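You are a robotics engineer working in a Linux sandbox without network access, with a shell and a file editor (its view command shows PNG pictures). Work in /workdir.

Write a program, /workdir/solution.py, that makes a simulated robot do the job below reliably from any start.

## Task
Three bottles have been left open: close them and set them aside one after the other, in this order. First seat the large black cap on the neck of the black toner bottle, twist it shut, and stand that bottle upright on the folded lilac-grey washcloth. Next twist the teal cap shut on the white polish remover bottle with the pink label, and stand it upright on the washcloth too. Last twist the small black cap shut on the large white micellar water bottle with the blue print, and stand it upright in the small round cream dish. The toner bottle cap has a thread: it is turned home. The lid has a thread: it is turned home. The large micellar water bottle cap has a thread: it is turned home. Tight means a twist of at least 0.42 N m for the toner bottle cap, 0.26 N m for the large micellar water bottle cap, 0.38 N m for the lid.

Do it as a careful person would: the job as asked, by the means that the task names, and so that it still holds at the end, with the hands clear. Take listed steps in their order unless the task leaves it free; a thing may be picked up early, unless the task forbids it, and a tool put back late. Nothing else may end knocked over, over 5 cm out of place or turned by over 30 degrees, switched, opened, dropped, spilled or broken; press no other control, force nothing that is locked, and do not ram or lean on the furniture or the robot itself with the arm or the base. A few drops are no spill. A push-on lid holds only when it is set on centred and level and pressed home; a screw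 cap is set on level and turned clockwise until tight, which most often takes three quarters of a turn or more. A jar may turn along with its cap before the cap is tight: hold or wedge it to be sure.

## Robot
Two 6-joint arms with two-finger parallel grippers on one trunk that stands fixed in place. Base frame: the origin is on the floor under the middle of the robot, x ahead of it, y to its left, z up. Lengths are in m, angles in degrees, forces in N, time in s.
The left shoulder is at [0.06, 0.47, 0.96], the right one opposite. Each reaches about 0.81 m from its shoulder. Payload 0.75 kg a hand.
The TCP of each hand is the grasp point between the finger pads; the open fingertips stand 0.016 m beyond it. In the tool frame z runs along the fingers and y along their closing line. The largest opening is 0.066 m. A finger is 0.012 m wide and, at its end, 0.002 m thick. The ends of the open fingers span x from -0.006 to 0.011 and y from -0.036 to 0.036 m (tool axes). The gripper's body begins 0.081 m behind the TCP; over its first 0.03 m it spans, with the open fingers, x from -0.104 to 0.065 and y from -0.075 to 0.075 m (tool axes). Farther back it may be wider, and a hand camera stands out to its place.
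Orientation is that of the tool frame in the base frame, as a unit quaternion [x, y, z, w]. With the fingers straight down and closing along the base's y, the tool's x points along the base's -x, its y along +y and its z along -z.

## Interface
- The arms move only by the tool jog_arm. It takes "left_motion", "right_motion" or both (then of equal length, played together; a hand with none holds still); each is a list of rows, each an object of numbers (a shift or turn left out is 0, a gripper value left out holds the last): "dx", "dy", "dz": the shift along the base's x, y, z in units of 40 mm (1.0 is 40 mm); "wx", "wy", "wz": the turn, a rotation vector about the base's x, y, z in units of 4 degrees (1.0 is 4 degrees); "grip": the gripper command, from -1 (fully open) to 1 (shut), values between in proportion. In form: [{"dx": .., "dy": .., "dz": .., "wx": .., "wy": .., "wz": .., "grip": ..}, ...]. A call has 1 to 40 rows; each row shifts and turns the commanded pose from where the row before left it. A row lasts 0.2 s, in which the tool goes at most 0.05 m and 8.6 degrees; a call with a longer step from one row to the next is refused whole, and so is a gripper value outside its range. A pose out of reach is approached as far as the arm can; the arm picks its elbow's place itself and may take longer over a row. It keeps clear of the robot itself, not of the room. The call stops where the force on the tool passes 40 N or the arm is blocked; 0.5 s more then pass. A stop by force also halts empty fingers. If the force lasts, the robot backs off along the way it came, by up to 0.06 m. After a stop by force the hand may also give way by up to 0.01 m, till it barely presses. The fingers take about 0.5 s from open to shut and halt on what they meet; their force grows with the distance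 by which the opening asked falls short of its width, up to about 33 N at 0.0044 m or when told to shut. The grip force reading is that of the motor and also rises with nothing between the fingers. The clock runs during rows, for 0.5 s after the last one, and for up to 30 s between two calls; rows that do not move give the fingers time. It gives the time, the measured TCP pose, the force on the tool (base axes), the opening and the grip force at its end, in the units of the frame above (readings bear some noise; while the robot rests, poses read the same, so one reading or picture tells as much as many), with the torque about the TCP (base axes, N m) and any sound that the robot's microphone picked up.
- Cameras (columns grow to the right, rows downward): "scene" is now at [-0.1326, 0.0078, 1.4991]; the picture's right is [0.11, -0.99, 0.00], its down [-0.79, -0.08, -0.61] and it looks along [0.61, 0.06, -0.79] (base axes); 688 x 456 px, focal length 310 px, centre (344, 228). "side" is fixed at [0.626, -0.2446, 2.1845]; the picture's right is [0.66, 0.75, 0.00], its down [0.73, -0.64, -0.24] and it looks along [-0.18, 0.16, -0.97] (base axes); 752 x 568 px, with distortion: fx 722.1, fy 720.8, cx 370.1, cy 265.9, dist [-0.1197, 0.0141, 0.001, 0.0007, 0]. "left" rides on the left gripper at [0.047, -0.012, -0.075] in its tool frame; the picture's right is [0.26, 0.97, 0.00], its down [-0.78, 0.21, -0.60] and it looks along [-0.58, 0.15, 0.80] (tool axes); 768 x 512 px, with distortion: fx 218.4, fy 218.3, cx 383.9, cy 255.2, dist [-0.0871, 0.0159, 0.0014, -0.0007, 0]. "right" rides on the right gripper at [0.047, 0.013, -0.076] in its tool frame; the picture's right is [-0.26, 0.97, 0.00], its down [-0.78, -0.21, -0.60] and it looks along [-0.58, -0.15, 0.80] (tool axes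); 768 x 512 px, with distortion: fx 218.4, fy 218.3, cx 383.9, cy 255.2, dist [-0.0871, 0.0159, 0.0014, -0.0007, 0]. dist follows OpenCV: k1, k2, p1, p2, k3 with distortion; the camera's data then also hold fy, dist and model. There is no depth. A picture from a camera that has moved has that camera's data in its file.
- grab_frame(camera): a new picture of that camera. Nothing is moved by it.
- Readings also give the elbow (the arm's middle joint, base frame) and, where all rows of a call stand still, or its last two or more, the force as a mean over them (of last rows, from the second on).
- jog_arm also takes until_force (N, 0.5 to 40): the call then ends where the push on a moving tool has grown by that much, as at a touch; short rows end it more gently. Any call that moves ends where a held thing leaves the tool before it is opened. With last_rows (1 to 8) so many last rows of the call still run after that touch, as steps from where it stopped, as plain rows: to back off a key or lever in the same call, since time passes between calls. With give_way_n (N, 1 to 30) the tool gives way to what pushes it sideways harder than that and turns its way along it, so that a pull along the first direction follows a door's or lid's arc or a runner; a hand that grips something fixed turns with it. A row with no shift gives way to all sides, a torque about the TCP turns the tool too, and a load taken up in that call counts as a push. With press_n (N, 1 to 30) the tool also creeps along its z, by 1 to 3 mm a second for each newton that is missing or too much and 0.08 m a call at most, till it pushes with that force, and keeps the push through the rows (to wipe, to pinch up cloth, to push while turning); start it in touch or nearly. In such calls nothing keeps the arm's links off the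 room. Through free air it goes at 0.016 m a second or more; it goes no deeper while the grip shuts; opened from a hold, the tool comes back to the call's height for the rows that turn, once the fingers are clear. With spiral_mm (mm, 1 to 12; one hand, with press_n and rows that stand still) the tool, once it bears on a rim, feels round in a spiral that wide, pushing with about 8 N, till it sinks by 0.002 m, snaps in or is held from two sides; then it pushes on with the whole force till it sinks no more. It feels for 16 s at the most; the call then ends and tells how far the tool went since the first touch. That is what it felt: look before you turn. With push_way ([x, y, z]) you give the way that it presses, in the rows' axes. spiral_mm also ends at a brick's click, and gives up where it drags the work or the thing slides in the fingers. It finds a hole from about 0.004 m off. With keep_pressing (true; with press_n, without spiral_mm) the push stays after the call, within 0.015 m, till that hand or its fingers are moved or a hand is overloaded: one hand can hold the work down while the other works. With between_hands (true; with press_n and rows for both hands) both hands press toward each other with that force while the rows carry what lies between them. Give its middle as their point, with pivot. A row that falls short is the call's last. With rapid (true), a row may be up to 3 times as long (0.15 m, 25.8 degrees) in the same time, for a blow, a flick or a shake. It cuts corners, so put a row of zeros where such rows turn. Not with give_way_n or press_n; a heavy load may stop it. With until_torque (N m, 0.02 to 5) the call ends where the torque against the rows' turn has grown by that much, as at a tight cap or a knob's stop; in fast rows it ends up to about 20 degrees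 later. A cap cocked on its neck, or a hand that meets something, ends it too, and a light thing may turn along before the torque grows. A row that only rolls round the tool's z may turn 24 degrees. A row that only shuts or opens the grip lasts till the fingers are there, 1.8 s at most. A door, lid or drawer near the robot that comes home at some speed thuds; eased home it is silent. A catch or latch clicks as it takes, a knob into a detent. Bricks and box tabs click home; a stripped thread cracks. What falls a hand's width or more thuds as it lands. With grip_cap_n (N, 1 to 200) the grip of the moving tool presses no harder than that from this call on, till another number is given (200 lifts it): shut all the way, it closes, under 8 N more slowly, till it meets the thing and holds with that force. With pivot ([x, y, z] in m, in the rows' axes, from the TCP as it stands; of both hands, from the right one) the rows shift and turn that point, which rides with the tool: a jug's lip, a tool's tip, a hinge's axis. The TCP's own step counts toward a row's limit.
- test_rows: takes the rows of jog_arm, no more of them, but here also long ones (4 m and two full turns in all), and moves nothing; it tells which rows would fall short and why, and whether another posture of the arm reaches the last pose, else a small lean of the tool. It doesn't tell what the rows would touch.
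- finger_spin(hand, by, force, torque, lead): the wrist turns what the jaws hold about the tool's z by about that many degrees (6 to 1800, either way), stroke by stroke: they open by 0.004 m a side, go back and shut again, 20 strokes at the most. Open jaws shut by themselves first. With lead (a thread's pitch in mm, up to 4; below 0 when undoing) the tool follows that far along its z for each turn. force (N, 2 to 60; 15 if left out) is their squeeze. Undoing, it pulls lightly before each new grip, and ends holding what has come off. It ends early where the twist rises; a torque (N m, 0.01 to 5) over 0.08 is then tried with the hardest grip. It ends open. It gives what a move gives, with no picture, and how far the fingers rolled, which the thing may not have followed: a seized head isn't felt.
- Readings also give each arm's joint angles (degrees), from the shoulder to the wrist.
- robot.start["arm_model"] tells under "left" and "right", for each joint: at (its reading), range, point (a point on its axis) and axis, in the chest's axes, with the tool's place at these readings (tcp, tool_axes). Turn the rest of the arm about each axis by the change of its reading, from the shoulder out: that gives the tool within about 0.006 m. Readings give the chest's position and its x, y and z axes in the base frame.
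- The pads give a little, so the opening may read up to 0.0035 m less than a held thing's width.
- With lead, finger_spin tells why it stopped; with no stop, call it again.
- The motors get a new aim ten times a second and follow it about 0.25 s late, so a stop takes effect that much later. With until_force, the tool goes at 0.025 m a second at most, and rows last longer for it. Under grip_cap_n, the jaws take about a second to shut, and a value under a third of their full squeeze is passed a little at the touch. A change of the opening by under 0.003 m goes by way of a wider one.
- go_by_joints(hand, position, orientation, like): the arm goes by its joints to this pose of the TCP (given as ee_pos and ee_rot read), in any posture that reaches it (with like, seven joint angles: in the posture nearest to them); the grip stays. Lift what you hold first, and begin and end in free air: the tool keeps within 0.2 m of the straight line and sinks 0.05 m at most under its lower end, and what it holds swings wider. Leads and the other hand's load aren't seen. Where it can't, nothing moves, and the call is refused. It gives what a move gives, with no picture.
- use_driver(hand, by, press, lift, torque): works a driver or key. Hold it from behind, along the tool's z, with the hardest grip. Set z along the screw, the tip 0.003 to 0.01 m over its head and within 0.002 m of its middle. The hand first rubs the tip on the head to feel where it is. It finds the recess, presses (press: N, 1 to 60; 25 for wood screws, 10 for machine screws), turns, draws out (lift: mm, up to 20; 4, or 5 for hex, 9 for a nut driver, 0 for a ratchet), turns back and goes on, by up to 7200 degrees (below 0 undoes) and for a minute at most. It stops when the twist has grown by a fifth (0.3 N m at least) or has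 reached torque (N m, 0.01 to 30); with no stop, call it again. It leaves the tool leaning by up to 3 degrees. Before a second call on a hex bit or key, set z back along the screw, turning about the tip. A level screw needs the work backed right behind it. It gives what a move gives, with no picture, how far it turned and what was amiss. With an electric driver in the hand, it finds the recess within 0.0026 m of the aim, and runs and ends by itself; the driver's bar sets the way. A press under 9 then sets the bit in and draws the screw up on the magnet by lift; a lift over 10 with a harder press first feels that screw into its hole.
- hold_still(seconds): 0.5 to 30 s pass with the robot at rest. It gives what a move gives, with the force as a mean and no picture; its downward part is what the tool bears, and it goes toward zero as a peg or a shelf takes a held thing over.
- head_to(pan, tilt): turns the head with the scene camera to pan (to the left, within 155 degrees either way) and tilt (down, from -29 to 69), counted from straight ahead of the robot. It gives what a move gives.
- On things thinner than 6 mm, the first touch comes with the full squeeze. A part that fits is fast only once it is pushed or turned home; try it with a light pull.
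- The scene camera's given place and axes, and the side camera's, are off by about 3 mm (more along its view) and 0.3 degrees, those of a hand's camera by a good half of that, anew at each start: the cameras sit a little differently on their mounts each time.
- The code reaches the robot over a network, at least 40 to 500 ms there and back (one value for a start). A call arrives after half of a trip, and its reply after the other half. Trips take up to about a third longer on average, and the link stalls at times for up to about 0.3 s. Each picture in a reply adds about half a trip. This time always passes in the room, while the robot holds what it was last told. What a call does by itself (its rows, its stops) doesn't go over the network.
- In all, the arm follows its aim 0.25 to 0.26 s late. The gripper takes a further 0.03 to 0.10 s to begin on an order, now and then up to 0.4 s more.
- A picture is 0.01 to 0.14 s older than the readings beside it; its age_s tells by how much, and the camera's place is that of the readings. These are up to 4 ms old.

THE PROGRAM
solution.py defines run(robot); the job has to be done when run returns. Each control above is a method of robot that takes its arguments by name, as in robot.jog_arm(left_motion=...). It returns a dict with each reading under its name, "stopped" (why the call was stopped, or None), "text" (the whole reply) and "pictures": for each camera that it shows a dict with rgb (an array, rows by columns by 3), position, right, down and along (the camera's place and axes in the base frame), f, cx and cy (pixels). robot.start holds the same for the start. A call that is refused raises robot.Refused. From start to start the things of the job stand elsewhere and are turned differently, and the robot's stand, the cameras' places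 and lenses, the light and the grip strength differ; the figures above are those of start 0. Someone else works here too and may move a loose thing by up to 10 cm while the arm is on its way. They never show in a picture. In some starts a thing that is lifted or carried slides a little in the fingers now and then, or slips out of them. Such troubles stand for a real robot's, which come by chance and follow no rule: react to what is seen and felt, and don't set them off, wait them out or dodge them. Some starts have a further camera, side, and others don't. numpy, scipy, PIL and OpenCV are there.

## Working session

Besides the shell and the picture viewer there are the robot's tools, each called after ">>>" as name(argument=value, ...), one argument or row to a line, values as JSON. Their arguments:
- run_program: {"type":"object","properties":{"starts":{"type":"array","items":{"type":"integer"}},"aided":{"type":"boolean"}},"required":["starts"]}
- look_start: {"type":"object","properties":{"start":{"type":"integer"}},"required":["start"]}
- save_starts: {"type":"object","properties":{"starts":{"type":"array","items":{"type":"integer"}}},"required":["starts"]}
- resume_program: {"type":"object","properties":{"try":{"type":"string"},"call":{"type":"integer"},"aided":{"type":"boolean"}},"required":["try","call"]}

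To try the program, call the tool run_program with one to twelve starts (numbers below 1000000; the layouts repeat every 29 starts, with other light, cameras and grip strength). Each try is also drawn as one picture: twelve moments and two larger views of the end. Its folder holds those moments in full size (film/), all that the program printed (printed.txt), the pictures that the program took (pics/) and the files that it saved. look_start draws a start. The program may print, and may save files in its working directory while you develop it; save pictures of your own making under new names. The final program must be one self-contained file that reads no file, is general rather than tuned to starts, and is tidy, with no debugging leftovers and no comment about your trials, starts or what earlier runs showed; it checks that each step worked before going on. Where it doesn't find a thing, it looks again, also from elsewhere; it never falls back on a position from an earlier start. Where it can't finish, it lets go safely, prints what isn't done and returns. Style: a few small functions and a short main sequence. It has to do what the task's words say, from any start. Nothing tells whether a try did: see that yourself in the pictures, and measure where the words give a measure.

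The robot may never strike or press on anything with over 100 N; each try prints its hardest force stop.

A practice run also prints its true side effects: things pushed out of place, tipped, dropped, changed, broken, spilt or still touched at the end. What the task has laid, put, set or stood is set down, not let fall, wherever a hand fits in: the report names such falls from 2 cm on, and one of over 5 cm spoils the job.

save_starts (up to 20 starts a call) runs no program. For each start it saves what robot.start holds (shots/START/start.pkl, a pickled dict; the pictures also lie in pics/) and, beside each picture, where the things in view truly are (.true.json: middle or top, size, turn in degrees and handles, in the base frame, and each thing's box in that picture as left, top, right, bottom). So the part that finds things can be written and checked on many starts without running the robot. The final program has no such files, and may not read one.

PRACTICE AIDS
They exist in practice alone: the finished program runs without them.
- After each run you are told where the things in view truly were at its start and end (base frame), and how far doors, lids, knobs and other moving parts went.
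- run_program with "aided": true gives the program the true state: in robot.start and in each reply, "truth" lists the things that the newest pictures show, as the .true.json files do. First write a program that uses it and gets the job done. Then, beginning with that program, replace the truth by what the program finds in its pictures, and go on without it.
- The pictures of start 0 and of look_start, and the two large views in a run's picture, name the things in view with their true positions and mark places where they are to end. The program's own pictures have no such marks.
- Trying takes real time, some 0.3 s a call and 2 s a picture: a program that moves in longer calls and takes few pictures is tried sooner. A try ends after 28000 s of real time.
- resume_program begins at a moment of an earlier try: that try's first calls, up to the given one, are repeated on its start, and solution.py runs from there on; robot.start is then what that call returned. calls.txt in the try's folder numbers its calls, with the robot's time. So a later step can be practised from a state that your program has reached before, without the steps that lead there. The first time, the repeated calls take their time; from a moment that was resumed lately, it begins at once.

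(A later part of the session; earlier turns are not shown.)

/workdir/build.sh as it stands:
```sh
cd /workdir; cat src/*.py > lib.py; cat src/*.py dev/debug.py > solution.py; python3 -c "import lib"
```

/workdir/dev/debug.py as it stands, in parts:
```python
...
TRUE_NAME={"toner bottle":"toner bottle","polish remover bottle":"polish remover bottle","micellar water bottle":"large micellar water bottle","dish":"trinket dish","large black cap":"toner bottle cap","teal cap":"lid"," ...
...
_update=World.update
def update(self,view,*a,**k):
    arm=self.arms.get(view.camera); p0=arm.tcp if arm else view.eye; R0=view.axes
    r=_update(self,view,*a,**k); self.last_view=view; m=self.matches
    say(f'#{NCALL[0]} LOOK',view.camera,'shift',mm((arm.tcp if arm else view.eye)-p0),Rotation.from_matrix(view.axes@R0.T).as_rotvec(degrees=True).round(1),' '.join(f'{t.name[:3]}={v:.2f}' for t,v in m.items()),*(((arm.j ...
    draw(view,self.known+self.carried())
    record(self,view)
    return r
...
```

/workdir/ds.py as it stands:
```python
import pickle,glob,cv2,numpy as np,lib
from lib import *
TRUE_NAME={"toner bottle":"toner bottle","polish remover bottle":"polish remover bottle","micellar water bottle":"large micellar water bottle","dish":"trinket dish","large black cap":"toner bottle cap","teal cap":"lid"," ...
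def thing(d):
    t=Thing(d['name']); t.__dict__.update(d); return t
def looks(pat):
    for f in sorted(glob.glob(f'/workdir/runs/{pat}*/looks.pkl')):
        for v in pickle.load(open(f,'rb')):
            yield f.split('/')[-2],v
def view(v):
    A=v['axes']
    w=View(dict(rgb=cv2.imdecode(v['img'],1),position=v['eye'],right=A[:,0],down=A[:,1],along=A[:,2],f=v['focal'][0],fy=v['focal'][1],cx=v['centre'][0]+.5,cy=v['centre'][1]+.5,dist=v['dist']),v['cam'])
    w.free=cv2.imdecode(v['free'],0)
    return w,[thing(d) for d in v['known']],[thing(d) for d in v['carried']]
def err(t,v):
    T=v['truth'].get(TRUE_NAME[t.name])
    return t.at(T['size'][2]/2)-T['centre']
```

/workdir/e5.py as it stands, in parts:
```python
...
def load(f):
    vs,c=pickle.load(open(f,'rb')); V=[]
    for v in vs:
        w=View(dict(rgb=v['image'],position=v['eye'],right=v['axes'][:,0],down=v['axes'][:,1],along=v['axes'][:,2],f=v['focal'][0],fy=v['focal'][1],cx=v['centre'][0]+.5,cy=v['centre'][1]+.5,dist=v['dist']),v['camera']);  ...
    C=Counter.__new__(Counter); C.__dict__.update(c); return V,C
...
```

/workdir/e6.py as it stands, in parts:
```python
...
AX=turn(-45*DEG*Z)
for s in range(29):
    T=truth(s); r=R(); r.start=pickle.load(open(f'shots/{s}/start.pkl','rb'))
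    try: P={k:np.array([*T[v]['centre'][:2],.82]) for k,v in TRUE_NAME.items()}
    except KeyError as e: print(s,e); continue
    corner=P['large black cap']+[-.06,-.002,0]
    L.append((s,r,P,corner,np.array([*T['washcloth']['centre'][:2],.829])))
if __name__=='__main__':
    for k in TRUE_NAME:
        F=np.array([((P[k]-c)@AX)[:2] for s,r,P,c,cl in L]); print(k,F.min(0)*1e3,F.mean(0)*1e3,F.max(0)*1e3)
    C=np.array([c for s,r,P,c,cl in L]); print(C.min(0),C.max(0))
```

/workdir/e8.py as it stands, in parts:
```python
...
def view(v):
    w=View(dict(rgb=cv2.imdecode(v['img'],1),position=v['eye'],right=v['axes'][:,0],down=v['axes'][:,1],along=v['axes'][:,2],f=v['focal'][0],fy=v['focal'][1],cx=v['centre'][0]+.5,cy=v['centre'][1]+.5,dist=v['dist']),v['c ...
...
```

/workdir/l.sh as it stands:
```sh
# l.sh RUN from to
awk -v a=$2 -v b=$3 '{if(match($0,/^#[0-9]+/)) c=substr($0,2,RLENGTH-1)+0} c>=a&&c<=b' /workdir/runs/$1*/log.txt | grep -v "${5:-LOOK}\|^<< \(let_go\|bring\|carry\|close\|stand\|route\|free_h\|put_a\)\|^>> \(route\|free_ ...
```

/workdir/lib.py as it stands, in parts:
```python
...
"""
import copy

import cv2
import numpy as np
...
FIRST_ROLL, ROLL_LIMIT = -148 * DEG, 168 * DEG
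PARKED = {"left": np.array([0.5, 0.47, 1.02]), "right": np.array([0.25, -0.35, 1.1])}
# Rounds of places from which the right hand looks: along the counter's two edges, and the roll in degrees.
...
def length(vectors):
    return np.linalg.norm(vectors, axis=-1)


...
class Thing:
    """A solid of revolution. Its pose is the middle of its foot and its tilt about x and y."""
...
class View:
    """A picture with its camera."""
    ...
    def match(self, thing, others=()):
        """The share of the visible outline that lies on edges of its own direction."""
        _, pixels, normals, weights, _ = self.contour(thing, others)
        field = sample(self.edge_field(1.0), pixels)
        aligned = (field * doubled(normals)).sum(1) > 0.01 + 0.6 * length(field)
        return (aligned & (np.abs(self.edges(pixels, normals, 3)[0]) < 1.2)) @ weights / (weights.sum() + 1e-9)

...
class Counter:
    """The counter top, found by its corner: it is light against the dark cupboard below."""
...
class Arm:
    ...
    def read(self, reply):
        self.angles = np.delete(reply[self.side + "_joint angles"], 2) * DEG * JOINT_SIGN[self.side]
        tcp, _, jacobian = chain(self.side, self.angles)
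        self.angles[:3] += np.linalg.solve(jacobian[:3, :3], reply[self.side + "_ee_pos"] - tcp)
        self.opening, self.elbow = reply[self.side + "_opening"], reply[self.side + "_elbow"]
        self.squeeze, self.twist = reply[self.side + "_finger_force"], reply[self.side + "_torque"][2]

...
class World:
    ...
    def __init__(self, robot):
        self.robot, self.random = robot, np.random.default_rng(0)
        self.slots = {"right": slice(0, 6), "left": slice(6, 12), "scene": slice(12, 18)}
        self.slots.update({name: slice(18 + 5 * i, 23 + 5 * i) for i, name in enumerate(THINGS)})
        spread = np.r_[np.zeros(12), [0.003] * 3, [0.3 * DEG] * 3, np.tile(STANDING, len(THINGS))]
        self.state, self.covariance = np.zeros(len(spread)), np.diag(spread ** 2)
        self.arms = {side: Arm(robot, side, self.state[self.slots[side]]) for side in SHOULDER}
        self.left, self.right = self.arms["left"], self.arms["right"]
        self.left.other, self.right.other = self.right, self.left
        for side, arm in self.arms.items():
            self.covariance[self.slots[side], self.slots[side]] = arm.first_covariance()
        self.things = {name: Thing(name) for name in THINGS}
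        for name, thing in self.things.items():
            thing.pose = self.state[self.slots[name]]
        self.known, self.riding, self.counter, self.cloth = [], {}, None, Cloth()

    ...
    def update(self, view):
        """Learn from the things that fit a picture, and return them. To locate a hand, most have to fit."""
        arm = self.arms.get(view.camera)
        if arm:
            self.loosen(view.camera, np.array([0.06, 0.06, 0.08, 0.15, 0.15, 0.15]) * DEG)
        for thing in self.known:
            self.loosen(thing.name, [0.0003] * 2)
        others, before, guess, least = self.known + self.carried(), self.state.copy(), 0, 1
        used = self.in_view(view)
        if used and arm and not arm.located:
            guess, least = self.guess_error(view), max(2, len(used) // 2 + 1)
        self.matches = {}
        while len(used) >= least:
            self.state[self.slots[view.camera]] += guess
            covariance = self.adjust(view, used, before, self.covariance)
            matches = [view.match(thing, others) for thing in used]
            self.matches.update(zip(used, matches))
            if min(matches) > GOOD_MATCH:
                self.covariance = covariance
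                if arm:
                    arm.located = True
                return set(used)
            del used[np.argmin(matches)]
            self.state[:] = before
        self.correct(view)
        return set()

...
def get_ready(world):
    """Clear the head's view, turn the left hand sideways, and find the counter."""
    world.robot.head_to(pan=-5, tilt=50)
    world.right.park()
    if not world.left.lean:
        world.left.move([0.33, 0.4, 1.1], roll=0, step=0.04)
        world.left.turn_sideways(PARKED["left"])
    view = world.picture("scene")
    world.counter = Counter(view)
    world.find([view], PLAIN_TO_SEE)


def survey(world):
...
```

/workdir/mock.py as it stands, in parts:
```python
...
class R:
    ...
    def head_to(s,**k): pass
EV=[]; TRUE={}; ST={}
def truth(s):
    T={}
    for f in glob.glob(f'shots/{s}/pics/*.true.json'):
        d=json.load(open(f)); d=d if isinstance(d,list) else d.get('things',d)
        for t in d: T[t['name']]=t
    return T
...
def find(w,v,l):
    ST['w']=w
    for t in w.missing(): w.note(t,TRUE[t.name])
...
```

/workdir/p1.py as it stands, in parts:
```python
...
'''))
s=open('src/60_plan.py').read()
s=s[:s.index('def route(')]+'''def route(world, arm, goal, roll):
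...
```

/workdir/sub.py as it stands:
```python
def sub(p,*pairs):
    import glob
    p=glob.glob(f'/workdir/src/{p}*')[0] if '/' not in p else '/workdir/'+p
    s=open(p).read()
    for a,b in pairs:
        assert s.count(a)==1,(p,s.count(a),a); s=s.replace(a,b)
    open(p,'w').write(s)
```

View /workdir/runs/032_start129/film.png

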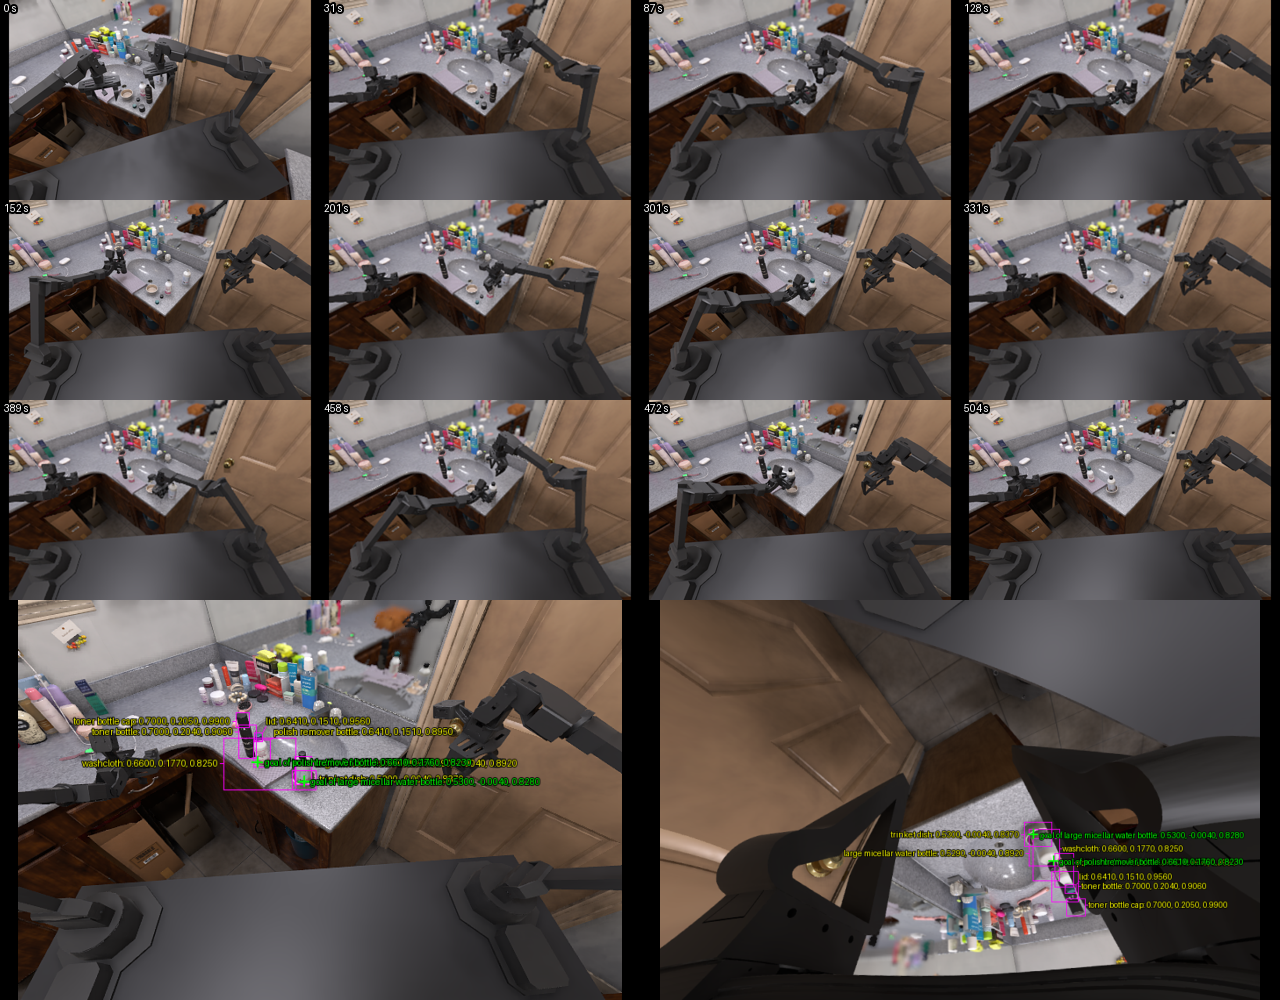

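```bash
cd /workdir && grep -H "Trouble" runs/02[4-9]*/printed.txt runs/03*/printed.txt | cut -c1-150; for s in 129 131 132; do ls runs/032_start$s/pics | tail -5 | tr '\n' ' '; echo; done; cat m.py
```

```text
runs/027_start13/printed.txt:Trouble: the right hand has no firm hold of the micellar water bottle
runs/027_start14/printed.txt:Trouble: the right hand has no firm hold of the toner bottle
runs/027_start14/printed.txt:Trouble: the left hand has no firm hold of the toner bottle
runs/027_start14/printed.txt:Trouble: not found: toner bottle, polish remover bottle
runs/027_start17/printed.txt:Trouble: not found: micellar water bottle
runs/027_start18/printed.txt:Trouble: stopped in row 3 (right hand): the force on the tool passed its limit at 40 N (the readings are from after the s
runs/027_start19/printed.txt:Trouble: something is in the way of the right hand
runs/027_start20/printed.txt:Trouble: the left hand has no firm hold of the toner bottle
runs/027_start20/printed.txt:Trouble: not found: toner bottle
runs/027_start22/printed.txt:Trouble: the left hand has no firm hold of the toner bottle
runs/027_start22/printed.txt:Trouble: not found: toner bottle
runs/028_start13/printed.txt:Trouble: the right hand has no firm hold of the polish remover bottle
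runs/028_start13/printed.txt:Trouble: the teal cap did not screw home
runs/028_start25/printed.txt:Trouble: there is no room for the micellar water bottle
runs/028_start25/printed.txt:Trouble: there is no room for the micellar water bottle
runs/029_start104/printed.txt:Trouble: the left hand has no firm hold of the polish remover bottle
runs/029_start104/printed.txt:Trouble: something is in the way of the left hand
runs/029_start104/printed.txt:Trouble: the left hand has no firm hold of the polish remover bottle
runs/029_start104/printed.txt:Trouble: the dish is not where it was
runs/029_start110/printed.txt:Trouble: the right hand has no firm hold of the polish remover bottle
runs/029_start110/printed.txt:Trouble: the left hand has no firm hold of the polish remover bottle
runs/029_start110/printed.txt:Trouble: the left hand has no firm hold of the polish remover bottle
runs/029_start110/printed.txt:Trouble: the left hand has no firm hold of the polish remover bottle
runs/029_start110/printed.txt:Trouble: the left hand has no firm hold of the polish remover bottle
runs/029_start110/printed.txt:Trouble: the left hand has no firm hold of the polish remover bottle
runs/029_start110/printed.txt:Trouble: the left hand has no firm hold of the polish remover bottle
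runs/029_start110/printed.txt:Trouble: the left hand has no firm hold of the polish remover bottle
runs/029_start110/printed.txt:Trouble: the left hand has no firm hold of the polish remover bottle
runs/029_start110/printed.txt:Trouble: the left hand has no firm hold of the polish remover bottle
runs/029_start110/printed.txt:Trouble: the left hand has no firm hold of the polish remover bottle
runs/029_start110/printed.txt:Trouble: the left hand has no firm hold of the polish remover bottle
runs/029_start110/printed.txt:Trouble: the left hand has no firm hold of the polish remover bottle
runs/030_start104/printed.txt:Trouble: the left hand has no firm hold of the polish remover bottle
runs/030_start104/printed.txt:Trouble: the right hand has no firm hold of the micellar water bottle
runs/030_start110/printed.txt:Trouble: the large black cap did not screw home
runs/030_start113/printed.txt:Trouble: the place for the toner bottle has moved
runs/030_start113/printed.txt:Trouble: the right hand has no firm hold of the polish remover bottle
runs/030_start121/printed.txt:Trouble: the place for the toner bottle has moved
runs/031_start104/printed.txt:Trouble: the dish has been moved
runs/032_start124/printed.txt:Trouble: the left hand has no firm hold of the polish remover bottle
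runs/032_start127/printed.txt:Trouble: the left hand has no firm hold of the polish remover bottle
345_right.png 347_right.json 347_right.png 349_right.json 349_right.png 
324_right.png 326_right.json 326_right.png 328_right.json 328_right.png 
351_right.png 353_right.json 353_right.png 355_right.json 355_right.png 
import sys,glob,cv2,numpy as np
# m.py run cols scale crop(x0,y0,x1,y1 fractions or -) patterns...
run=sorted(glob.glob(f'/workdir/runs/{sys.argv[1]}*'))[0]; n=int(sys.argv[2]); W=int(sys.argv[3])
c=[0,0,1,1] if sys.argv[4]=='-' else list(map(float,sys.argv[4].split(',')))
ims=[]
for p in sys.argv[5:]:
    for f in sorted(glob.glob(f'{run}/{p}')):
        im=cv2.imread(f); h,w=im.shape[:2]; im=im[int(c[1]*h):int(c[3]*h),int(c[0]*w):int(c[2]*w)]
        H=int(W*(c[3]-c[1])/(c[2]-c[0])*2/3); im=cv2.resize(im,(W,H),interpolation=cv2.INTER_AREA if im.shape[1]>W else cv2.INTER_CUBIC)
        cv2.putText(im,f.split('/')[-1][:-4],(4,14),0,.5,(0,255,255),1); ims.append(im)
while len(ims)%n: ims.append(ims[0]*0)
cv2.imwrite('/workdir/v.png',np.vstack([np.hstack(ims[i:i+n]) for i in range(0,len(ims),n)]))
```

```bash
cd /workdir && cat > ends.py <<'E'
# python3 ends.py RUN [k] : the k-th last right-hand picture of each try of a run
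import sys,glob,cv2,numpy as np
k=int(sys.argv[2]) if len(sys.argv)>2 else 3
ims=[]
for d in sorted(glob.glob(f'runs/{sys.argv[1]}*')):
    f=sorted(glob.glob(d+'/pics/*_right.png'))[-k]; im=cv2.imread(f)[0:330,130:630]
    im=cv2.resize(im,(500,330)); cv2.putText(im,d.split('/')[-1],(4,14),0,.5,(0,255,255),1); ims.append(im)
while len(ims)%3: ims.append(ims[0]*0)
cv2.imwrite('v.png',np.vstack([np.hstack(ims[i:i+3]) for i in range(0,len(ims),3)]))
E
python3 ends.py 032 2
```

```text
(no output)
```

View /workdir/v.png

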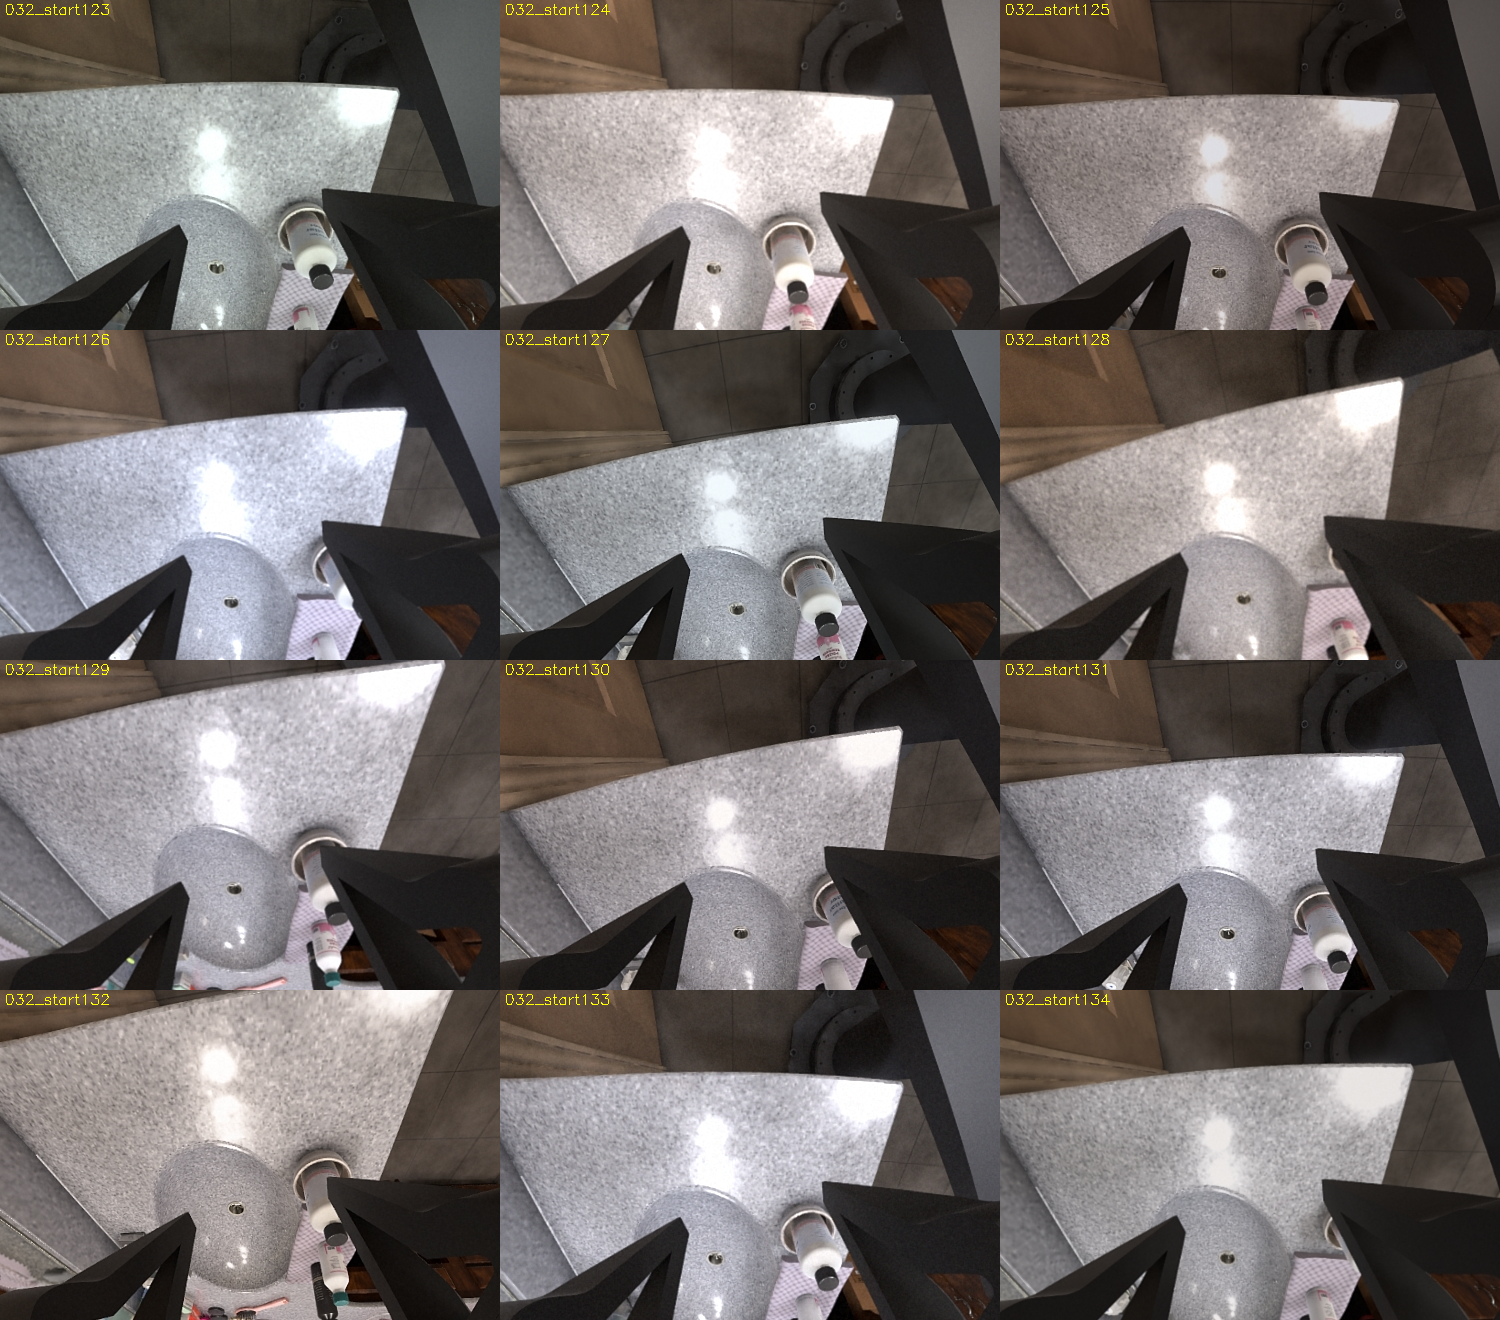

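```bash
cd /workdir && cat > slides.py <<'E'
import glob,re,sys,numpy as np
for d in sorted(sum((glob.glob(f'runs/{r}*') for r in sys.argv[1:]),[])):
    last=None;n=''
    for l in open(d+'/log.txt'):
        if l.startswith('#'): n=l.split()[0]
        if l.startswith('>> pick_up') or l.startswith('>> stand'): last=None; who=l.split()[1]
        m=re.match(r'  HELD (.*?) (True|False) (\S+) \[(.*?)\] \[(.*?)\] foot \[.*?\] ?(.*)',l)
        if m:
            f=np.array(m[4].split(),float)
            if last is not None and np.linalg.norm(f-last)>8: print(d[5:],n,who,m[1],m[2],m[3],last,f,re.sub(' +',' ',m[6]))
            last=f
E
python3 slides.py 028 029 030 032; sh l.sh 027_start20 95 125 200 | grep -v miss | head -50
```

```text
028_start13 #112 stand polish remover bottle True 0.79 [107.4   2.7  16.7] [ 26.5   1.1 125.7] err[-0.6 1.8 0.2] yaw -118 tilt 2 z[0.82, 0.954]
028_start13 #139 stand polish remover bottle True 0.80 [ 26.5   1.1 125.7] [16.5  0.  81.5] err[ 0.4 1.6 -1.3] yaw -118 tilt 1 z[0.856, 0.99]
028_start13 #184 stand teal cap True 0.71 [17.2 -0.6 81.6] [-1.   1.  25.4] err[-2.4 0.8 -6. ] yaw -99 tilt 1 z[0.975, 0.993]
028_start13 #306 stand micellar water bottle True 0.75 [78.7  0.1  9.6] [34.8  0.9 82.4] err[ 3.6 3.5 -0.3] yaw 88 tilt 1 z[0.851, 0.986]
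028_start13 #354 stand small black cap True 0.60 [35.8  0.6 82.5] [-0.1  2.3 17.1] err[-0.2 0.7 -0.4] yaw -10 tilt 1 z[0.971, 0.989]
028_start14 #66 stand large black cap True 0.87 [  0.4   0.7 119.2] [-0.9  0.4 31. ] err[ 1.1 -3.3 -0.5] yaw -58 tilt 0 z[0.992, 1.033]
028_start14 #91 stand toner bottle True 0.72 [97.6 -0.8 13.8] [107.   -0.5  15.6] err[-0.1 -1.7 -5.2] yaw 164 tilt 1 z[0.873, 1.03]
028_start14 #125 stand polish remover bottle True 0.80 [107.   -0.5  15.6] [-2.1  0.3 80.3] err[ 1.6 -3.1 -1. ] yaw 106 tilt 0 z[0.857, 0.99]
028_start14 #172 stand teal cap True 0.89 [-0.8  0.4 81.6] [ 1.  -0.2 20.4] err[ 0.2 -2.6 -0.3] yaw 10 tilt 1 z[0.967, 0.985]
028_start14 #232 stand micellar water bottle True 0.76 [80.9  1.8  9.1] [-0.7  0.3 91.1] err[ 2.7 -2.1 0.1] yaw -75 tilt 0 z[0.855, 0.989]
028_start14 #281 stand small black cap True 0.72 [-0.6  0.7 91.8] [-3.1  0.1 18.2] err[ 0.8 -2.1 -0.2] yaw 81 tilt 1 z[0.967, 0.986]
028_start18 #98 stand polish remover bottle True 0.88 [100.1   2.2  15.2] [-1.7  0.6 81.5] err[-0.5 -2. -1.4] yaw -178 tilt 1 z[0.851, 0.985]
028_start18 #141 stand teal cap True 0.90 [-1.4  0.2 81.8] [-0.5  0.8 19.5] err[-0.7 -2.7 -0. ] yaw 46 tilt 0 z[0.968, 0.986]
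028_start18 #199 stand micellar water bottle True 0.79 [78.9  5.2 13.4] [-1.4 -0.3 91. ] err[-0. -2.3 -0.8] yaw 98 tilt 1 z[0.85, 0.985]
028_start18 #239 stand small black cap True 0.61 [-1.2  0.  92.1] [-0.4  1.7 17.2] err[-0.4 -1.6 -0.1] yaw -10 tilt 0 z[0.969, 0.987]
028_start19 #75 stand large black cap True 0.85 [  1.2  -1.3 114. ] [ 1.2  1.4 31.8] err[ 3.3 -5.4 0.6] yaw -30 tilt 1 z[0.992, 1.033]
028_start19 #133 stand polish remover bottle True 0.81 [102.    2.3  16.8] [30.   1.1 73.7] err[ 2.9 -5.4 -1.7] yaw 177 tilt 1 z[0.849, 0.983]
028_start19 #178 stand teal cap True 0.88 [30.5  1.3 73.4] [ 1.5  0.5 18.4] err[ 2.4 -3.7 -0.9] yaw -43 tilt 0 z[0.969, 0.987]
028_start19 #236 stand micellar water bottle True 0.69 [77.2  5.8 16. ] [35.   0.2 82.9] err[ 2. -5.6 -0.8] yaw -3 tilt 1 z[0.854, 0.989]
028_start19 #282 stand small black cap True 0.66 [36.3 -0.3 83.7] [ 0.7  0.7 17.8] err[ 1.7 -3.6 -1.4] yaw -11 tilt 4 z[0.971, 0.991]
028_start20 #116 stand teal cap True 0.92 [95.5  0.7 13.6] [ 0.5  0.7 17.9] err[-2.1 -0.3 0.1] yaw -51 tilt 0 z[0.968, 0.987]
028_start20 #174 stand micellar water bottle True 0.78 [71.2  0.   9.3] [ 1.1  0.1 93. ] err[-2. 0.1 0.4] yaw -169 tilt 1 z[0.854, 0.989]
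028_start20 #215 stand small black cap True 0.80 [ 1.1 -0.1 92.5] [-0.5  1.  17.3] err[-3.7 0.6 -1.4] yaw 0 tilt 1 z[0.967, 0.986]
028_start22 #108 stand polish remover bottle True 0.87 [95.9 -0.3 18.6] [-0.2 -0.5 81.2] err[ 5.2 6.5 -1.4] yaw 63 tilt 1 z[0.853, 0.987]
028_start22 #154 stand teal cap True 0.94 [ 0.3 -0.5 81.7] [-0.5 -1.4 20.8] err[3.4 7.5 0.1] yaw -118 tilt 0 z[0.967, 0.985]
028_start22 #210 stand micellar water bottle True 0.78 [76.3  0.1 11.6] [  1.7   0.5 113.4] err[ 7.2 8.5 -0.4] yaw 127 tilt 0 z[0.833, 0.967]
028_start22 #258 stand small black cap True 0.73 [  2.3   0.5 115.5] [-1.8 -1.1 16.3] err[2.5 8.1 1.4] yaw 7 tilt 1 z[0.968, 0.987]
028_start25 #103 stand teal cap True 1.00 [100.3   3.9  14. ] [ 2.7 -0.5 19.2] err[ 0.1 0.9 -0.6] yaw -135 tilt 1 z[0.851, 0.869]
028_start25 #127 stand polish remover bottle True 0.78 [ 2.5 -0.2 19.8] [33.6  0.2 76. ] err[ 0.3 1.1 -0.4] yaw 79 tilt 0 z[0.854, 0.987]
028_start25 #174 stand teal cap True 0.97 [33.9  0.4 74.3] [ 1.4 -0.3 18.5] err[ 0.2 0.1 -0.4] yaw 39 tilt 0 z[0.969, 0.987]
028_start25 #228 stand small black cap True 0.97 [76.8  4.5  7.8] [ 5.6  0.3 17.9] err[-0.8 1.4 0.6] yaw -136 tilt 1 z[0.851, 0.869]
028_start25 #324 stand micellar water bottle True 0.72 [ 6.  -0.1 18.6] [20.7  0.6 91.4] err[ 1.1 2.4 -0. ] yaw -88 tilt 2 z[0.851, 0.987]
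028_start25 #366 stand small black cap True 0.68 [21.5  0.6 91.3] [ 0.9  0.9 17. ] err[ 1.1 0.6 -0.4] yaw -8 tilt 3 z[0.968, 0.987]
028_start26 #104 stand polish remover bottle True 0.79 [98.   2.1 13.5] [16.4  0.1 83.8] err[-1.2 0.4 -1.4] yaw -122 tilt 1 z[0.857, 0.99]
028_start26 #152 stand teal cap True 0.95 [15.4 -0.9 84.3] [-0.2  1.  18.1] err[-1.6 -0.7 -0.4] yaw 46 tilt 1 z[0.968, 0.986]
028_start26 #211 stand micellar water bottle True 0.72 [76.   3.6 11.9] [ 0.2 -0.5 90.6] err[-0.9 1.5 0.5] yaw -174 tilt 1 z[0.85, 0.986]
028_start26 #257 stand small black cap True 0.66 [ 1.  -0.8 90.7] [ 0.1  1.5 17.5] err[-1.3 0.8 0.6] yaw 8 tilt 1 z[0.969, 0.988]
028_start27 #104 stand polish remover bottle True 0.79 [100.7   1.9  14.6] [17.2 -0.6 81. ] err[ 1.4 -0.3 -1.3] yaw -158 tilt 1 z[0.855, 0.989]
028_start27 #148 stand teal cap True 0.89 [17.1 -0.9 81.1] [-2.1  0.9 17.4] err[-1.7 0.3 -0.9] yaw 46 tilt 1 z[0.971, 0.99]
028_start27 #204 stand micellar water bottle True 0.74 [75.   5.2  8.1] [ 0.3 -0.6 90.7] err[-0.5 0.3 0.2] yaw -20 tilt 1 z[0.854, 0.989]
028_start27 #248 stand small black cap True 0.61 [-0.8 -0.1 90.8] [-1.9  0.7 21.9] err[-2.2 1.3 -0.5] yaw -9 tilt 1 z[0.972, 0.991]
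028_start28 #106 stand polish remover bottle True 0.74 [94.8 -1.1 15.4] [ 0.6  0.2 84.2] err[ 1.2 -0.9 -0.2] yaw -49 tilt 1 z[0.856, 0.99]
028_start28 #146 stand teal cap True 0.85 [ 0.5 -0.5 84.7] [ 1.3 -0.9 19.5] err[ 1.3 -0.2 0.2] yaw -45 tilt 0 z[0.968, 0.987]
028_start28 #209 stand micellar water bottle True 0.69 [73.   5.1 11.9] [-1.6 -0.1 91.3] err[ 0.5 -2.9 0.3] yaw -30 tilt 1 z[0.856, 0.99]
028_start28 #257 stand small black cap True 0.80 [-2.4 -0.2 91.5] [ 0.  -1.7 18.3] err[ 1.4 1.6 -0.2] yaw 96 tilt 0 z[0.969, 0.987]
029_start104 #173 stand polish remover bottle True 0.46 [75.  -5.1 12.3] [109.9  -5.3  15.5] err[-9.1 -6.4 10.9] yaw 151 tilt 0 z[0.82, 0.953]
029_start110 #220 stand polish remover bottle True 0.48 [70.6  4.8 17. ] [124.8   4.9  25.8] err[10.4 0.5 -3.4] yaw -85 tilt 5 z[0.835, 0.971]
032_start124 #179 stand polish remover bottle True 0.66 [74.9  0.7 15.4] [146.4   0.3  27.6] err[ 0.1 -3.1 -27.7] yaw -86 tilt 0 z[0.821, 0.954]
032_start127 #194 stand polish remover bottle True 0.56 [72.9  0.2 10.6] [104.5  -1.   17.9] err[-3.1 13.4 14.7] yaw -54 tilt 1 z[0.821, 0.955]

 SEARCH toner bottle 7 .008 [.4984 .2443 .82 ] err[224.4 415.3 876. ] yaw 12 tilt 90 z[-.006 .05]
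!! survey #95 not found: toner bottle
Traceback (most recent call last):
 File "solution.py" line 1248 in g
 try: r=f(*a,**k)
 ~^^^^^^^^
 File "solution.py" line 940 in survey
<run_path>.Trouble: not found: toner bottle

During handling of the above exception another exception occurred:

Traceback (most recent call last):
 File "solution.py" line 1262 in run
 try: _run(Spy(robot))
 ~~~~^^^^^^^^^^^^
 File "solution.py" line 1160 in run
 attempt(next_round world steps)
 ~~~~~~~^^^^^^^^^^^^^^^^^^^^^^^^^^
 File "solution.py" line 1151 in attempt
 action(world *more)
 ~~~~~~^^^^^^^^^^^^^^
 File "solution.py" line 1143 in next_round
 survey(world)
 ~~~~~~^^^^^^^
 File "solution.py" line 1253 in g
 if len(LOST)>1: raise RuntimeError('lost')
 ^^^^^^^^^^^^^^^^^^^^^^^^^^
RuntimeError: lost
```

```bash
cd /workdir && for s in 14 20 22; do echo == $s; grep -n -B14 -A8 '!! work_on.*left hand has no firm' runs/027_start$s/log.txt | grep -v 'miss\|LOOK' | sed -E 's/ +/ /g; s/ T \[[^]]*\]//; s/ q \[[^]]*\]//' | cut -c1-210 | head -24; done
```

```text
== 14
209-#92 MOVED toner bottle [0.372, -0.063, 0.898] (#91) [0.437, -0.124, 0.842] 90
210-#92 MOVED polish remover bottle [0.439, -0.206, 0.886] (#91) [0.443, -0.256, 0.887] 27
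211-#92 MOVED large micellar water bottle cap [0.396, -0.141, 0.829] (#91) [0.354, -0.194, 0.83] 3
212-#92 175s L8 p [0.3812, -0.0668, 0.9249] F [-9.5, 13.0, 4.8] o 0.0659 0.0
214-#93 MOVED polish remover bottle [0.443, -0.256, 0.887] (#92) [0.419, -0.293, 0.844] 90
215-#93 MOVED large micellar water bottle cap [0.354, -0.194, 0.83] (#92) [0.35, -0.199, 0.829] 0
216-#93 176s L1 p [0.3821, -0.0684, 0.9248] F [-0.8, 4.0, -7.5] o 0.0659 0.1
218-#94 178s L4g p [0.3821, -0.0692, 0.9267] F [2.6, -2.1, -7.3] o 0.0 25.4
219-!! take #94 the left hand has no firm hold of the toner bottle
220-!! close #94 the left hand has no firm hold of the toner bottle
221:!! work_on #94 the left hand has no firm hold of the toner bottle
222->> free_hands #94
223-#95 180s R1 p [0.352, -0.0891, 1.0443] F [-3.2, -4.1, -8.6] o 0.0374 32.3
225->> put_away #95 toner bottle
226->> let_go #95 toner bottle
227-#96 181s L2 p [0.3823, -0.0695, 0.9283] F [-2.9, 7.7, -2.3] o 0.0 25.4
229-#97 184s L4g p [0.3824, -0.0698, 0.9282] F [-3.7, 3.1, -2.7] o 0.0659 0.1
== 20
90-#41 73s L1 p [0.2842, -0.0482, 0.9301] F [4.5, -12.0, -8.2] o 0.0661 0.1
94-#44 MOVED toner bottle [0.314, -0.105, 0.898] (#43) [0.35, -0.196, 0.846] 108
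95-#44 76s L8 p [0.3099, -0.1008, 0.9152] F [-7.1, 14.8, 4.7] o 0.0661 0.1
97-#45 MOVED toner bottle [0.35, -0.196, 0.846] (#44) [0.279, -0.17, 0.022] 90
98-#45 77s L1 p [0.3091, -0.1028, 0.9186] F [-1.7, 2.9, -8.7] o 0.0661 0.1 heard: thud, thud
100-#46 MOVED toner bottle [0.279, -0.17, 0.022] (#45) [0.274, -0.171, 0.022] 90
101-#46 79s L4g p [0.3096, -0.1036, 0.9213] F [0.6, 0.1, -6.9] o 0.0 25.6
102-!! take #46 the left hand has no firm hold of the toner bottle
103-!! close #46 the left hand has no firm hold of the toner bottle
104:!! work_on #46 the left hand has no firm hold of the toner bottle
105->> free_hands #46
106-#47 80s R1 p [0.296, -0.1255, 1.0372] F [2.2, 1.1, 7.1] o 0.0374 33.2
108->> put_away #47 toner bottle
109->> let_go #47 toner bottle
110-#48 81s L2 p [0.3096, -0.1039, 0.9222] F [-0.7, 0.8, -0.4] o 0.0 25.7
112-#49 83s L4g p [0.31, -0.104, 0.9232] F [1.0, -0.8, -0.3] o 0.0658 0.0
== 22
88-#41 MOVED toner bottle [0.332, -0.161, 0.898] (#40) [0.365, -0.239, 0.859] 77
89-#41 74s L8 p [0.3391, -0.1529, 0.9146] F [-8.6, 17.9, 4.7] o 0.066 0.0
91-#42 MOVED toner bottle [0.365, -0.239, 0.859] (#41) [0.381, -0.239, 0.842] 90
92-#42 75s L1 p [0.338, -0.1543, 0.9142] F [-1.2, 4.0, -9.2] o 0.066 0.1
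94-#43 76s L1 p [0.3388, -0.1546, 0.9167] F [8.7, -17.5, -7.2] o 0.066 0.0
96-#44 78s L4g p [0.339, -0.1545, 0.9186] F [7.3, -14.1, -6.8] o 0.0 23.9
97-!! take #44 the left hand has no firm hold of the toner bottle
98-!! close #44 the left hand has no firm hold of the toner bottle
99:!! work_on #44 the left hand has no firm hold of the toner bottle
100->> free_hands #44
101-#45 78s R1 p [0.3185, -0.1921, 1.0372] F [0.9, 1.9, 7.2] o 0.0372 30.5
103->> put_away #45 toner bottle
104->> let_go #45 toner bottle
105-#46 79s L2 p [0.3396, -0.1546, 0.9206] F [0.0, 1.8, -3.1] o 0.0 24.3
107-#47 81s L4g p [0.3382, -0.1552, 0.92] F [-0.4, -2.8, -2.9] o 0.066 0.1
```

```bash
cd /workdir && cat mock.py; cat sub.py
```

```text
# kinematic mock: python3 mock.py first last [perturb seed]
import sys,json,glob,pickle,time,numpy as np,lib
from lib import *
from ds import TRUE_NAME
np.set_printoptions(precision=3,suppress=True)
class R:
    class Refused(Exception): pass
    def head_to(s,**k): pass
EV=[]; TRUE={}; ST={}
def truth(s):
    T={}
    for f in glob.glob(f'shots/{s}/pics/*.true.json'):
        d=json.load(open(f)); d=d if isinstance(d,list) else d.get('things',d)
        for t in d: T[t['name']]=t
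    return T
def follow(a,path):
    w=ST['w']; prev=a.angles
    for q in path:
        for qq in np.linspace(prev,q,3)[1:]:
            a.angles=qq.copy(); w.carried()
            pts=np.vstack([filled(p)[::3] for p in hand_parts(a.side,a.opening)])@a.axes.T+a.tcp
            mates=[x.busy_with for x in w.arms.values()]
            for t in w.known:
                d=t.distance(pts).min() if t is not a.busy_with and not (t.closed and t in mates) else 1
                if a.busy_with in w.riding and t not in mates and not(t.name=='dish' and length((t.foot-a.busy_with.foot)[:2])<.01): d=min(d,t.distance(a.busy_with.rings()).min())
                if d<ST['min'][0]: ST['min']=(round(float(d),3),a.side,t.name[:3],sys._getframe(2).f_code.co_name)
        prev=q
    a.command=a.angles; ST['calls']+=1
def grip(a,*o): a.opening=o[-1] if o[-1]>0 else 2*a.busy_with.radius-.002; a.squeeze=33; ST['calls']+=1
def press(a,shift=None,**k): a.move(a.tcp-Z*(0.0055 if sys._getframe(1).f_code.co_name=='feel_for_neck' else 0.006))
def side(a,tcp): a.lean=SIDE_LEAN; a.angles=a.solve(tcp,a.lean,0,np.array([0, 0.3, 2, 0, -0.4, 0]))
def spin(a,angle,**k): a.angles[5]+=min(angle,250*DEG); a.twist=.7
Arm.sink=lambda a:a.move(a.tcp-Z*(0.017 if sys._getframe(1).f_code.co_name=='seat' else a.busy_with.foot[2]-sys._getframe(1).f_locals['place'][2]))
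Arm.follow=follow; Arm.grip=grip; Arm.press=press; Arm.turn_sideways=side; Arm.spin=spin
World.picture=lambda w,c:None
World.update=World.check=lambda w,v:set(w.known)
World.inspect=lambda w,t,*a:bool(w.carried())
def find(w,v,l):
    ST['w']=w
    for t in w.missing(): w.note(t,TRUE[t.name])
World.find=find
_wi=World.__init__
def wi(w,r): _wi(w,r); ST['w']=w; w.left.located=w.right.located=True
World.__init__=wi
def ci(c,v): c.corner=ST['corner']; c.axes=turn(-45*DEG*Z)
Counter.__init__=ci
def cl(c,v,k): c.middle=ST['cloth']; c.axes=turn(45*DEG*Z)
Cloth.find=cl
_bring=lib.bring
def bring(w,t,p):
    if length(p-t.foot)>0: EV.append(f'{t.name[:3]}>{length(p-t.foot)*1e3:.0f}(L{top_grip(w.right,t,w.besides(t))[1]/DEG:.0f})')
    _bring(w,t,p)
lib.bring=bring
_route=lib.route
def route(w,a,*k):
    r=_route(w,a,*k); m=w.counter.margin(along(r,10)).min(); EV.append(f'{a.side[0]}^{(r[0,2]-.82)*1e3:.0f}'+(f'!{m*1e3:.0f}' if m<.015 else '')); return r
lib.route=route
lib.print=lambda *a:EV.append('['+' '.join(map(str,a))+']') if not EV or EV[-1]!='['+' '.join(map(str,a))+']' else 0
for s in range(int(sys.argv[1]),int(sys.argv[2])+1):
    T=truth(s); r=R(); r.start=pickle.load(open(f'shots/{s}/start.pkl','rb')); EV.clear()
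    try: TRUE.update({k:np.array([*T[v]['centre'][:2],.82]) for k,v in TRUE_NAME.items()})
    except KeyError as e: print(s,'no truth',e); continue
    ST.update(corner=TRUE['large black cap']+[-.06,-.002,0],cloth=np.array([*T['washcloth']['centre'][:2],.829]),min=(1,),calls=0)
    if len(sys.argv)>3:
        rng=np.random.default_rng(s+100*int(sys.argv[3])); c=Counter(None)
        while 1:
            k=rng.choice(list(TRUE)); a=rng.uniform(0,6.28); d=rng.uniform(.04,.1)*np.array([np.cos(a),np.sin(a),0]); p=TRUE[k]+d
            if c.margin(p)>Thing(k).radius and all(length(p-q)>Thing(k).radius+Thing(j).radius+.015 for j,q in TRUE.items() if j!=k) and length(p-ST['cloth'])>.14+Thing(k).radius: break
        TRUE[k]=p; EV.append(f'<{k[:3]}{d[:2]}>')
    t0=time.time(); lib.run(r); print(s,f'{time.time()-t0:.0f}s',ST['min'],*EV,flush=True)
def sub(p,*pairs):
    import glob
    p=glob.glob(f'/workdir/src/{p}*')[0] if '/' not in p else '/workdir/'+p
    s=open(p).read()
    for a,b in pairs:
        assert s.count(a)==1,(p,s.count(a),a); s=s.replace(a,b)
    open(p,'w').write(s)
```

```bash
cd /workdir && cp -r src src_032 && python3 - <<'E'
from sub import sub
sub('10',('import copy\n','import copy\nimport itertools\n'),
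 ('PARKED = {','HEAD_POSES = ((-5, 50), (8, 55), (-18, 45))  # pan and tilt in degrees\nPARKED = {'))
sub('50',('        self.matches = {}\n',''),('            self.matches.update(zip(used, matches))\n',''),
 ('        self.robot, self.random = robot, np.random.default_rng(0)\n','        self.robot, self.random, self.head_poses = robot, np.random.default_rng(0), itertools.cycle(HEAD_POSES)\n'))
sub('70',('''    """Clear the head's view, turn the left hand sideways, and find the counter."""
    world.robot.head_to(pan=-5, tilt=50)
''','''    """Clear the head's view, and find the counter and the washcloth. Each new try turns the head another way."""
    pan, tilt = next(world.head_poses)
    world.robot.head_to(pan=pan, tilt=tilt)
'''),('''    world.counter = Counter(view)
''','''    counter = Counter(view)
    world.cloth.find(view, counter)
    world.counter = counter
'''))
s=open('src/60_plan.py').read().rstrip('\n')+'\n\n\n'; open('src/60_plan.py','w').write(s)
sub('dev/debug.py',("    r=_update(self,view,*a,**k); self.last_view=view; m=self.matches\n","""    m={}
    def match(t,o=()): m[t]=View.match(view,t,o); return m[t]
    view.match=match; r=_update(self,view,*a,**k); self.last_view=view; del view.match
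"""))
sub('mock.py',("for s in range(int(sys.argv[1]),int(sys.argv[2])+1):\n    T=truth(s); r=R(); r.start=pickle.load(open(f'shots/{s}/start.pkl','rb')); EV.clear()\n",
'''LAY=[]
for s in range(29):
    T=truth(s)
    try: P={k:np.array([*T[v]['centre'][:2],.82]) for k,v in TRUE_NAME.items()}
    except KeyError: continue
    LAY.append((s,{k:p-P['large black cap'] for k,p in P.items()}))
GAP={(a,b):min(length(L[a]-L[b]) for _,L in LAY) for a in TRUE_NAME for b in TRUE_NAME if a<b}
for s in range(int(sys.argv[1]),int(sys.argv[2])+1):
    rng=np.random.default_rng(s); s0=s if s<1000 else LAY[rng.integers(len(LAY))][0]
    T=truth(s0); r=R(); r.start=pickle.load(open(f'shots/{s0}/start.pkl','rb')); EV.clear()
'''),("    if len(sys.argv)>3:\n",'''    while s>=1000:
        for k in TRUE:
            if 'cap' not in k: TRUE[k]=TRUE['large black cap']+LAY[rng.integers(len(LAY))][1][k]+rng.normal(0,.007,3)*[1,1,0]
        if all(length(TRUE[a]-TRUE[b])>min(g-.004,Thing(a).radius+Thing(b).radius+.02) for (a,b),g in GAP.items()): break
    if len(sys.argv)>3:
'''))
E
sh build.sh; cat > gaps.py <<'E'
import sys; sys.argv=['',1,0]
from mock import *
print(len(LAY))
for (a,b),g in GAP.items():
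    g-=Thing(a).radius+Thing(b).radius
    if g<.05: print(a,'|',b,round(g,3))
E
python3 gaps.py; export OMP_NUM_THREADS=1 OPENBLAS_NUM_THREADS=1; (timeout 550 python3 mock.py 1000 1099 > mx0.txt 2>&1 &); timeout 550 python3 mock.py 1100 1199 > mx1.txt 2>&1; sleep 3; wc -l mx0.txt mx1.txt; grep -h '\[\|(-\|(0.00[0-3]\|(0.0,' mx0.txt mx1.txt | cut -c1-260
```

```text
  5 mx0.txt
  5 mx1.txt
 10 total
FileNotFoundError: [Errno 2] No such file or directory: 'shots/1000/start.pkl'
FileNotFoundError: [Errno 2] No such file or directory: 'shots/1100/start.pkl'Traceback (most recent call last):
  File "<stdin>", line 21, in <module>
  File "/workdir/sub.py", line 3, in sub
    p=glob.glob(f'/workdir/src/{p}*')[0] if '/' not in p else '/workdir/'+p
      ~~~~~~~~~~~~~~~~~~~~~~~~~~~~~~~^^^
IndexError: list index out of range
Traceback (most recent call last):
  File "/workdir/gaps.py", line 3, in <module>
    print(len(LAY))
              ^^^
NameError: name 'LAY' is not defined
```

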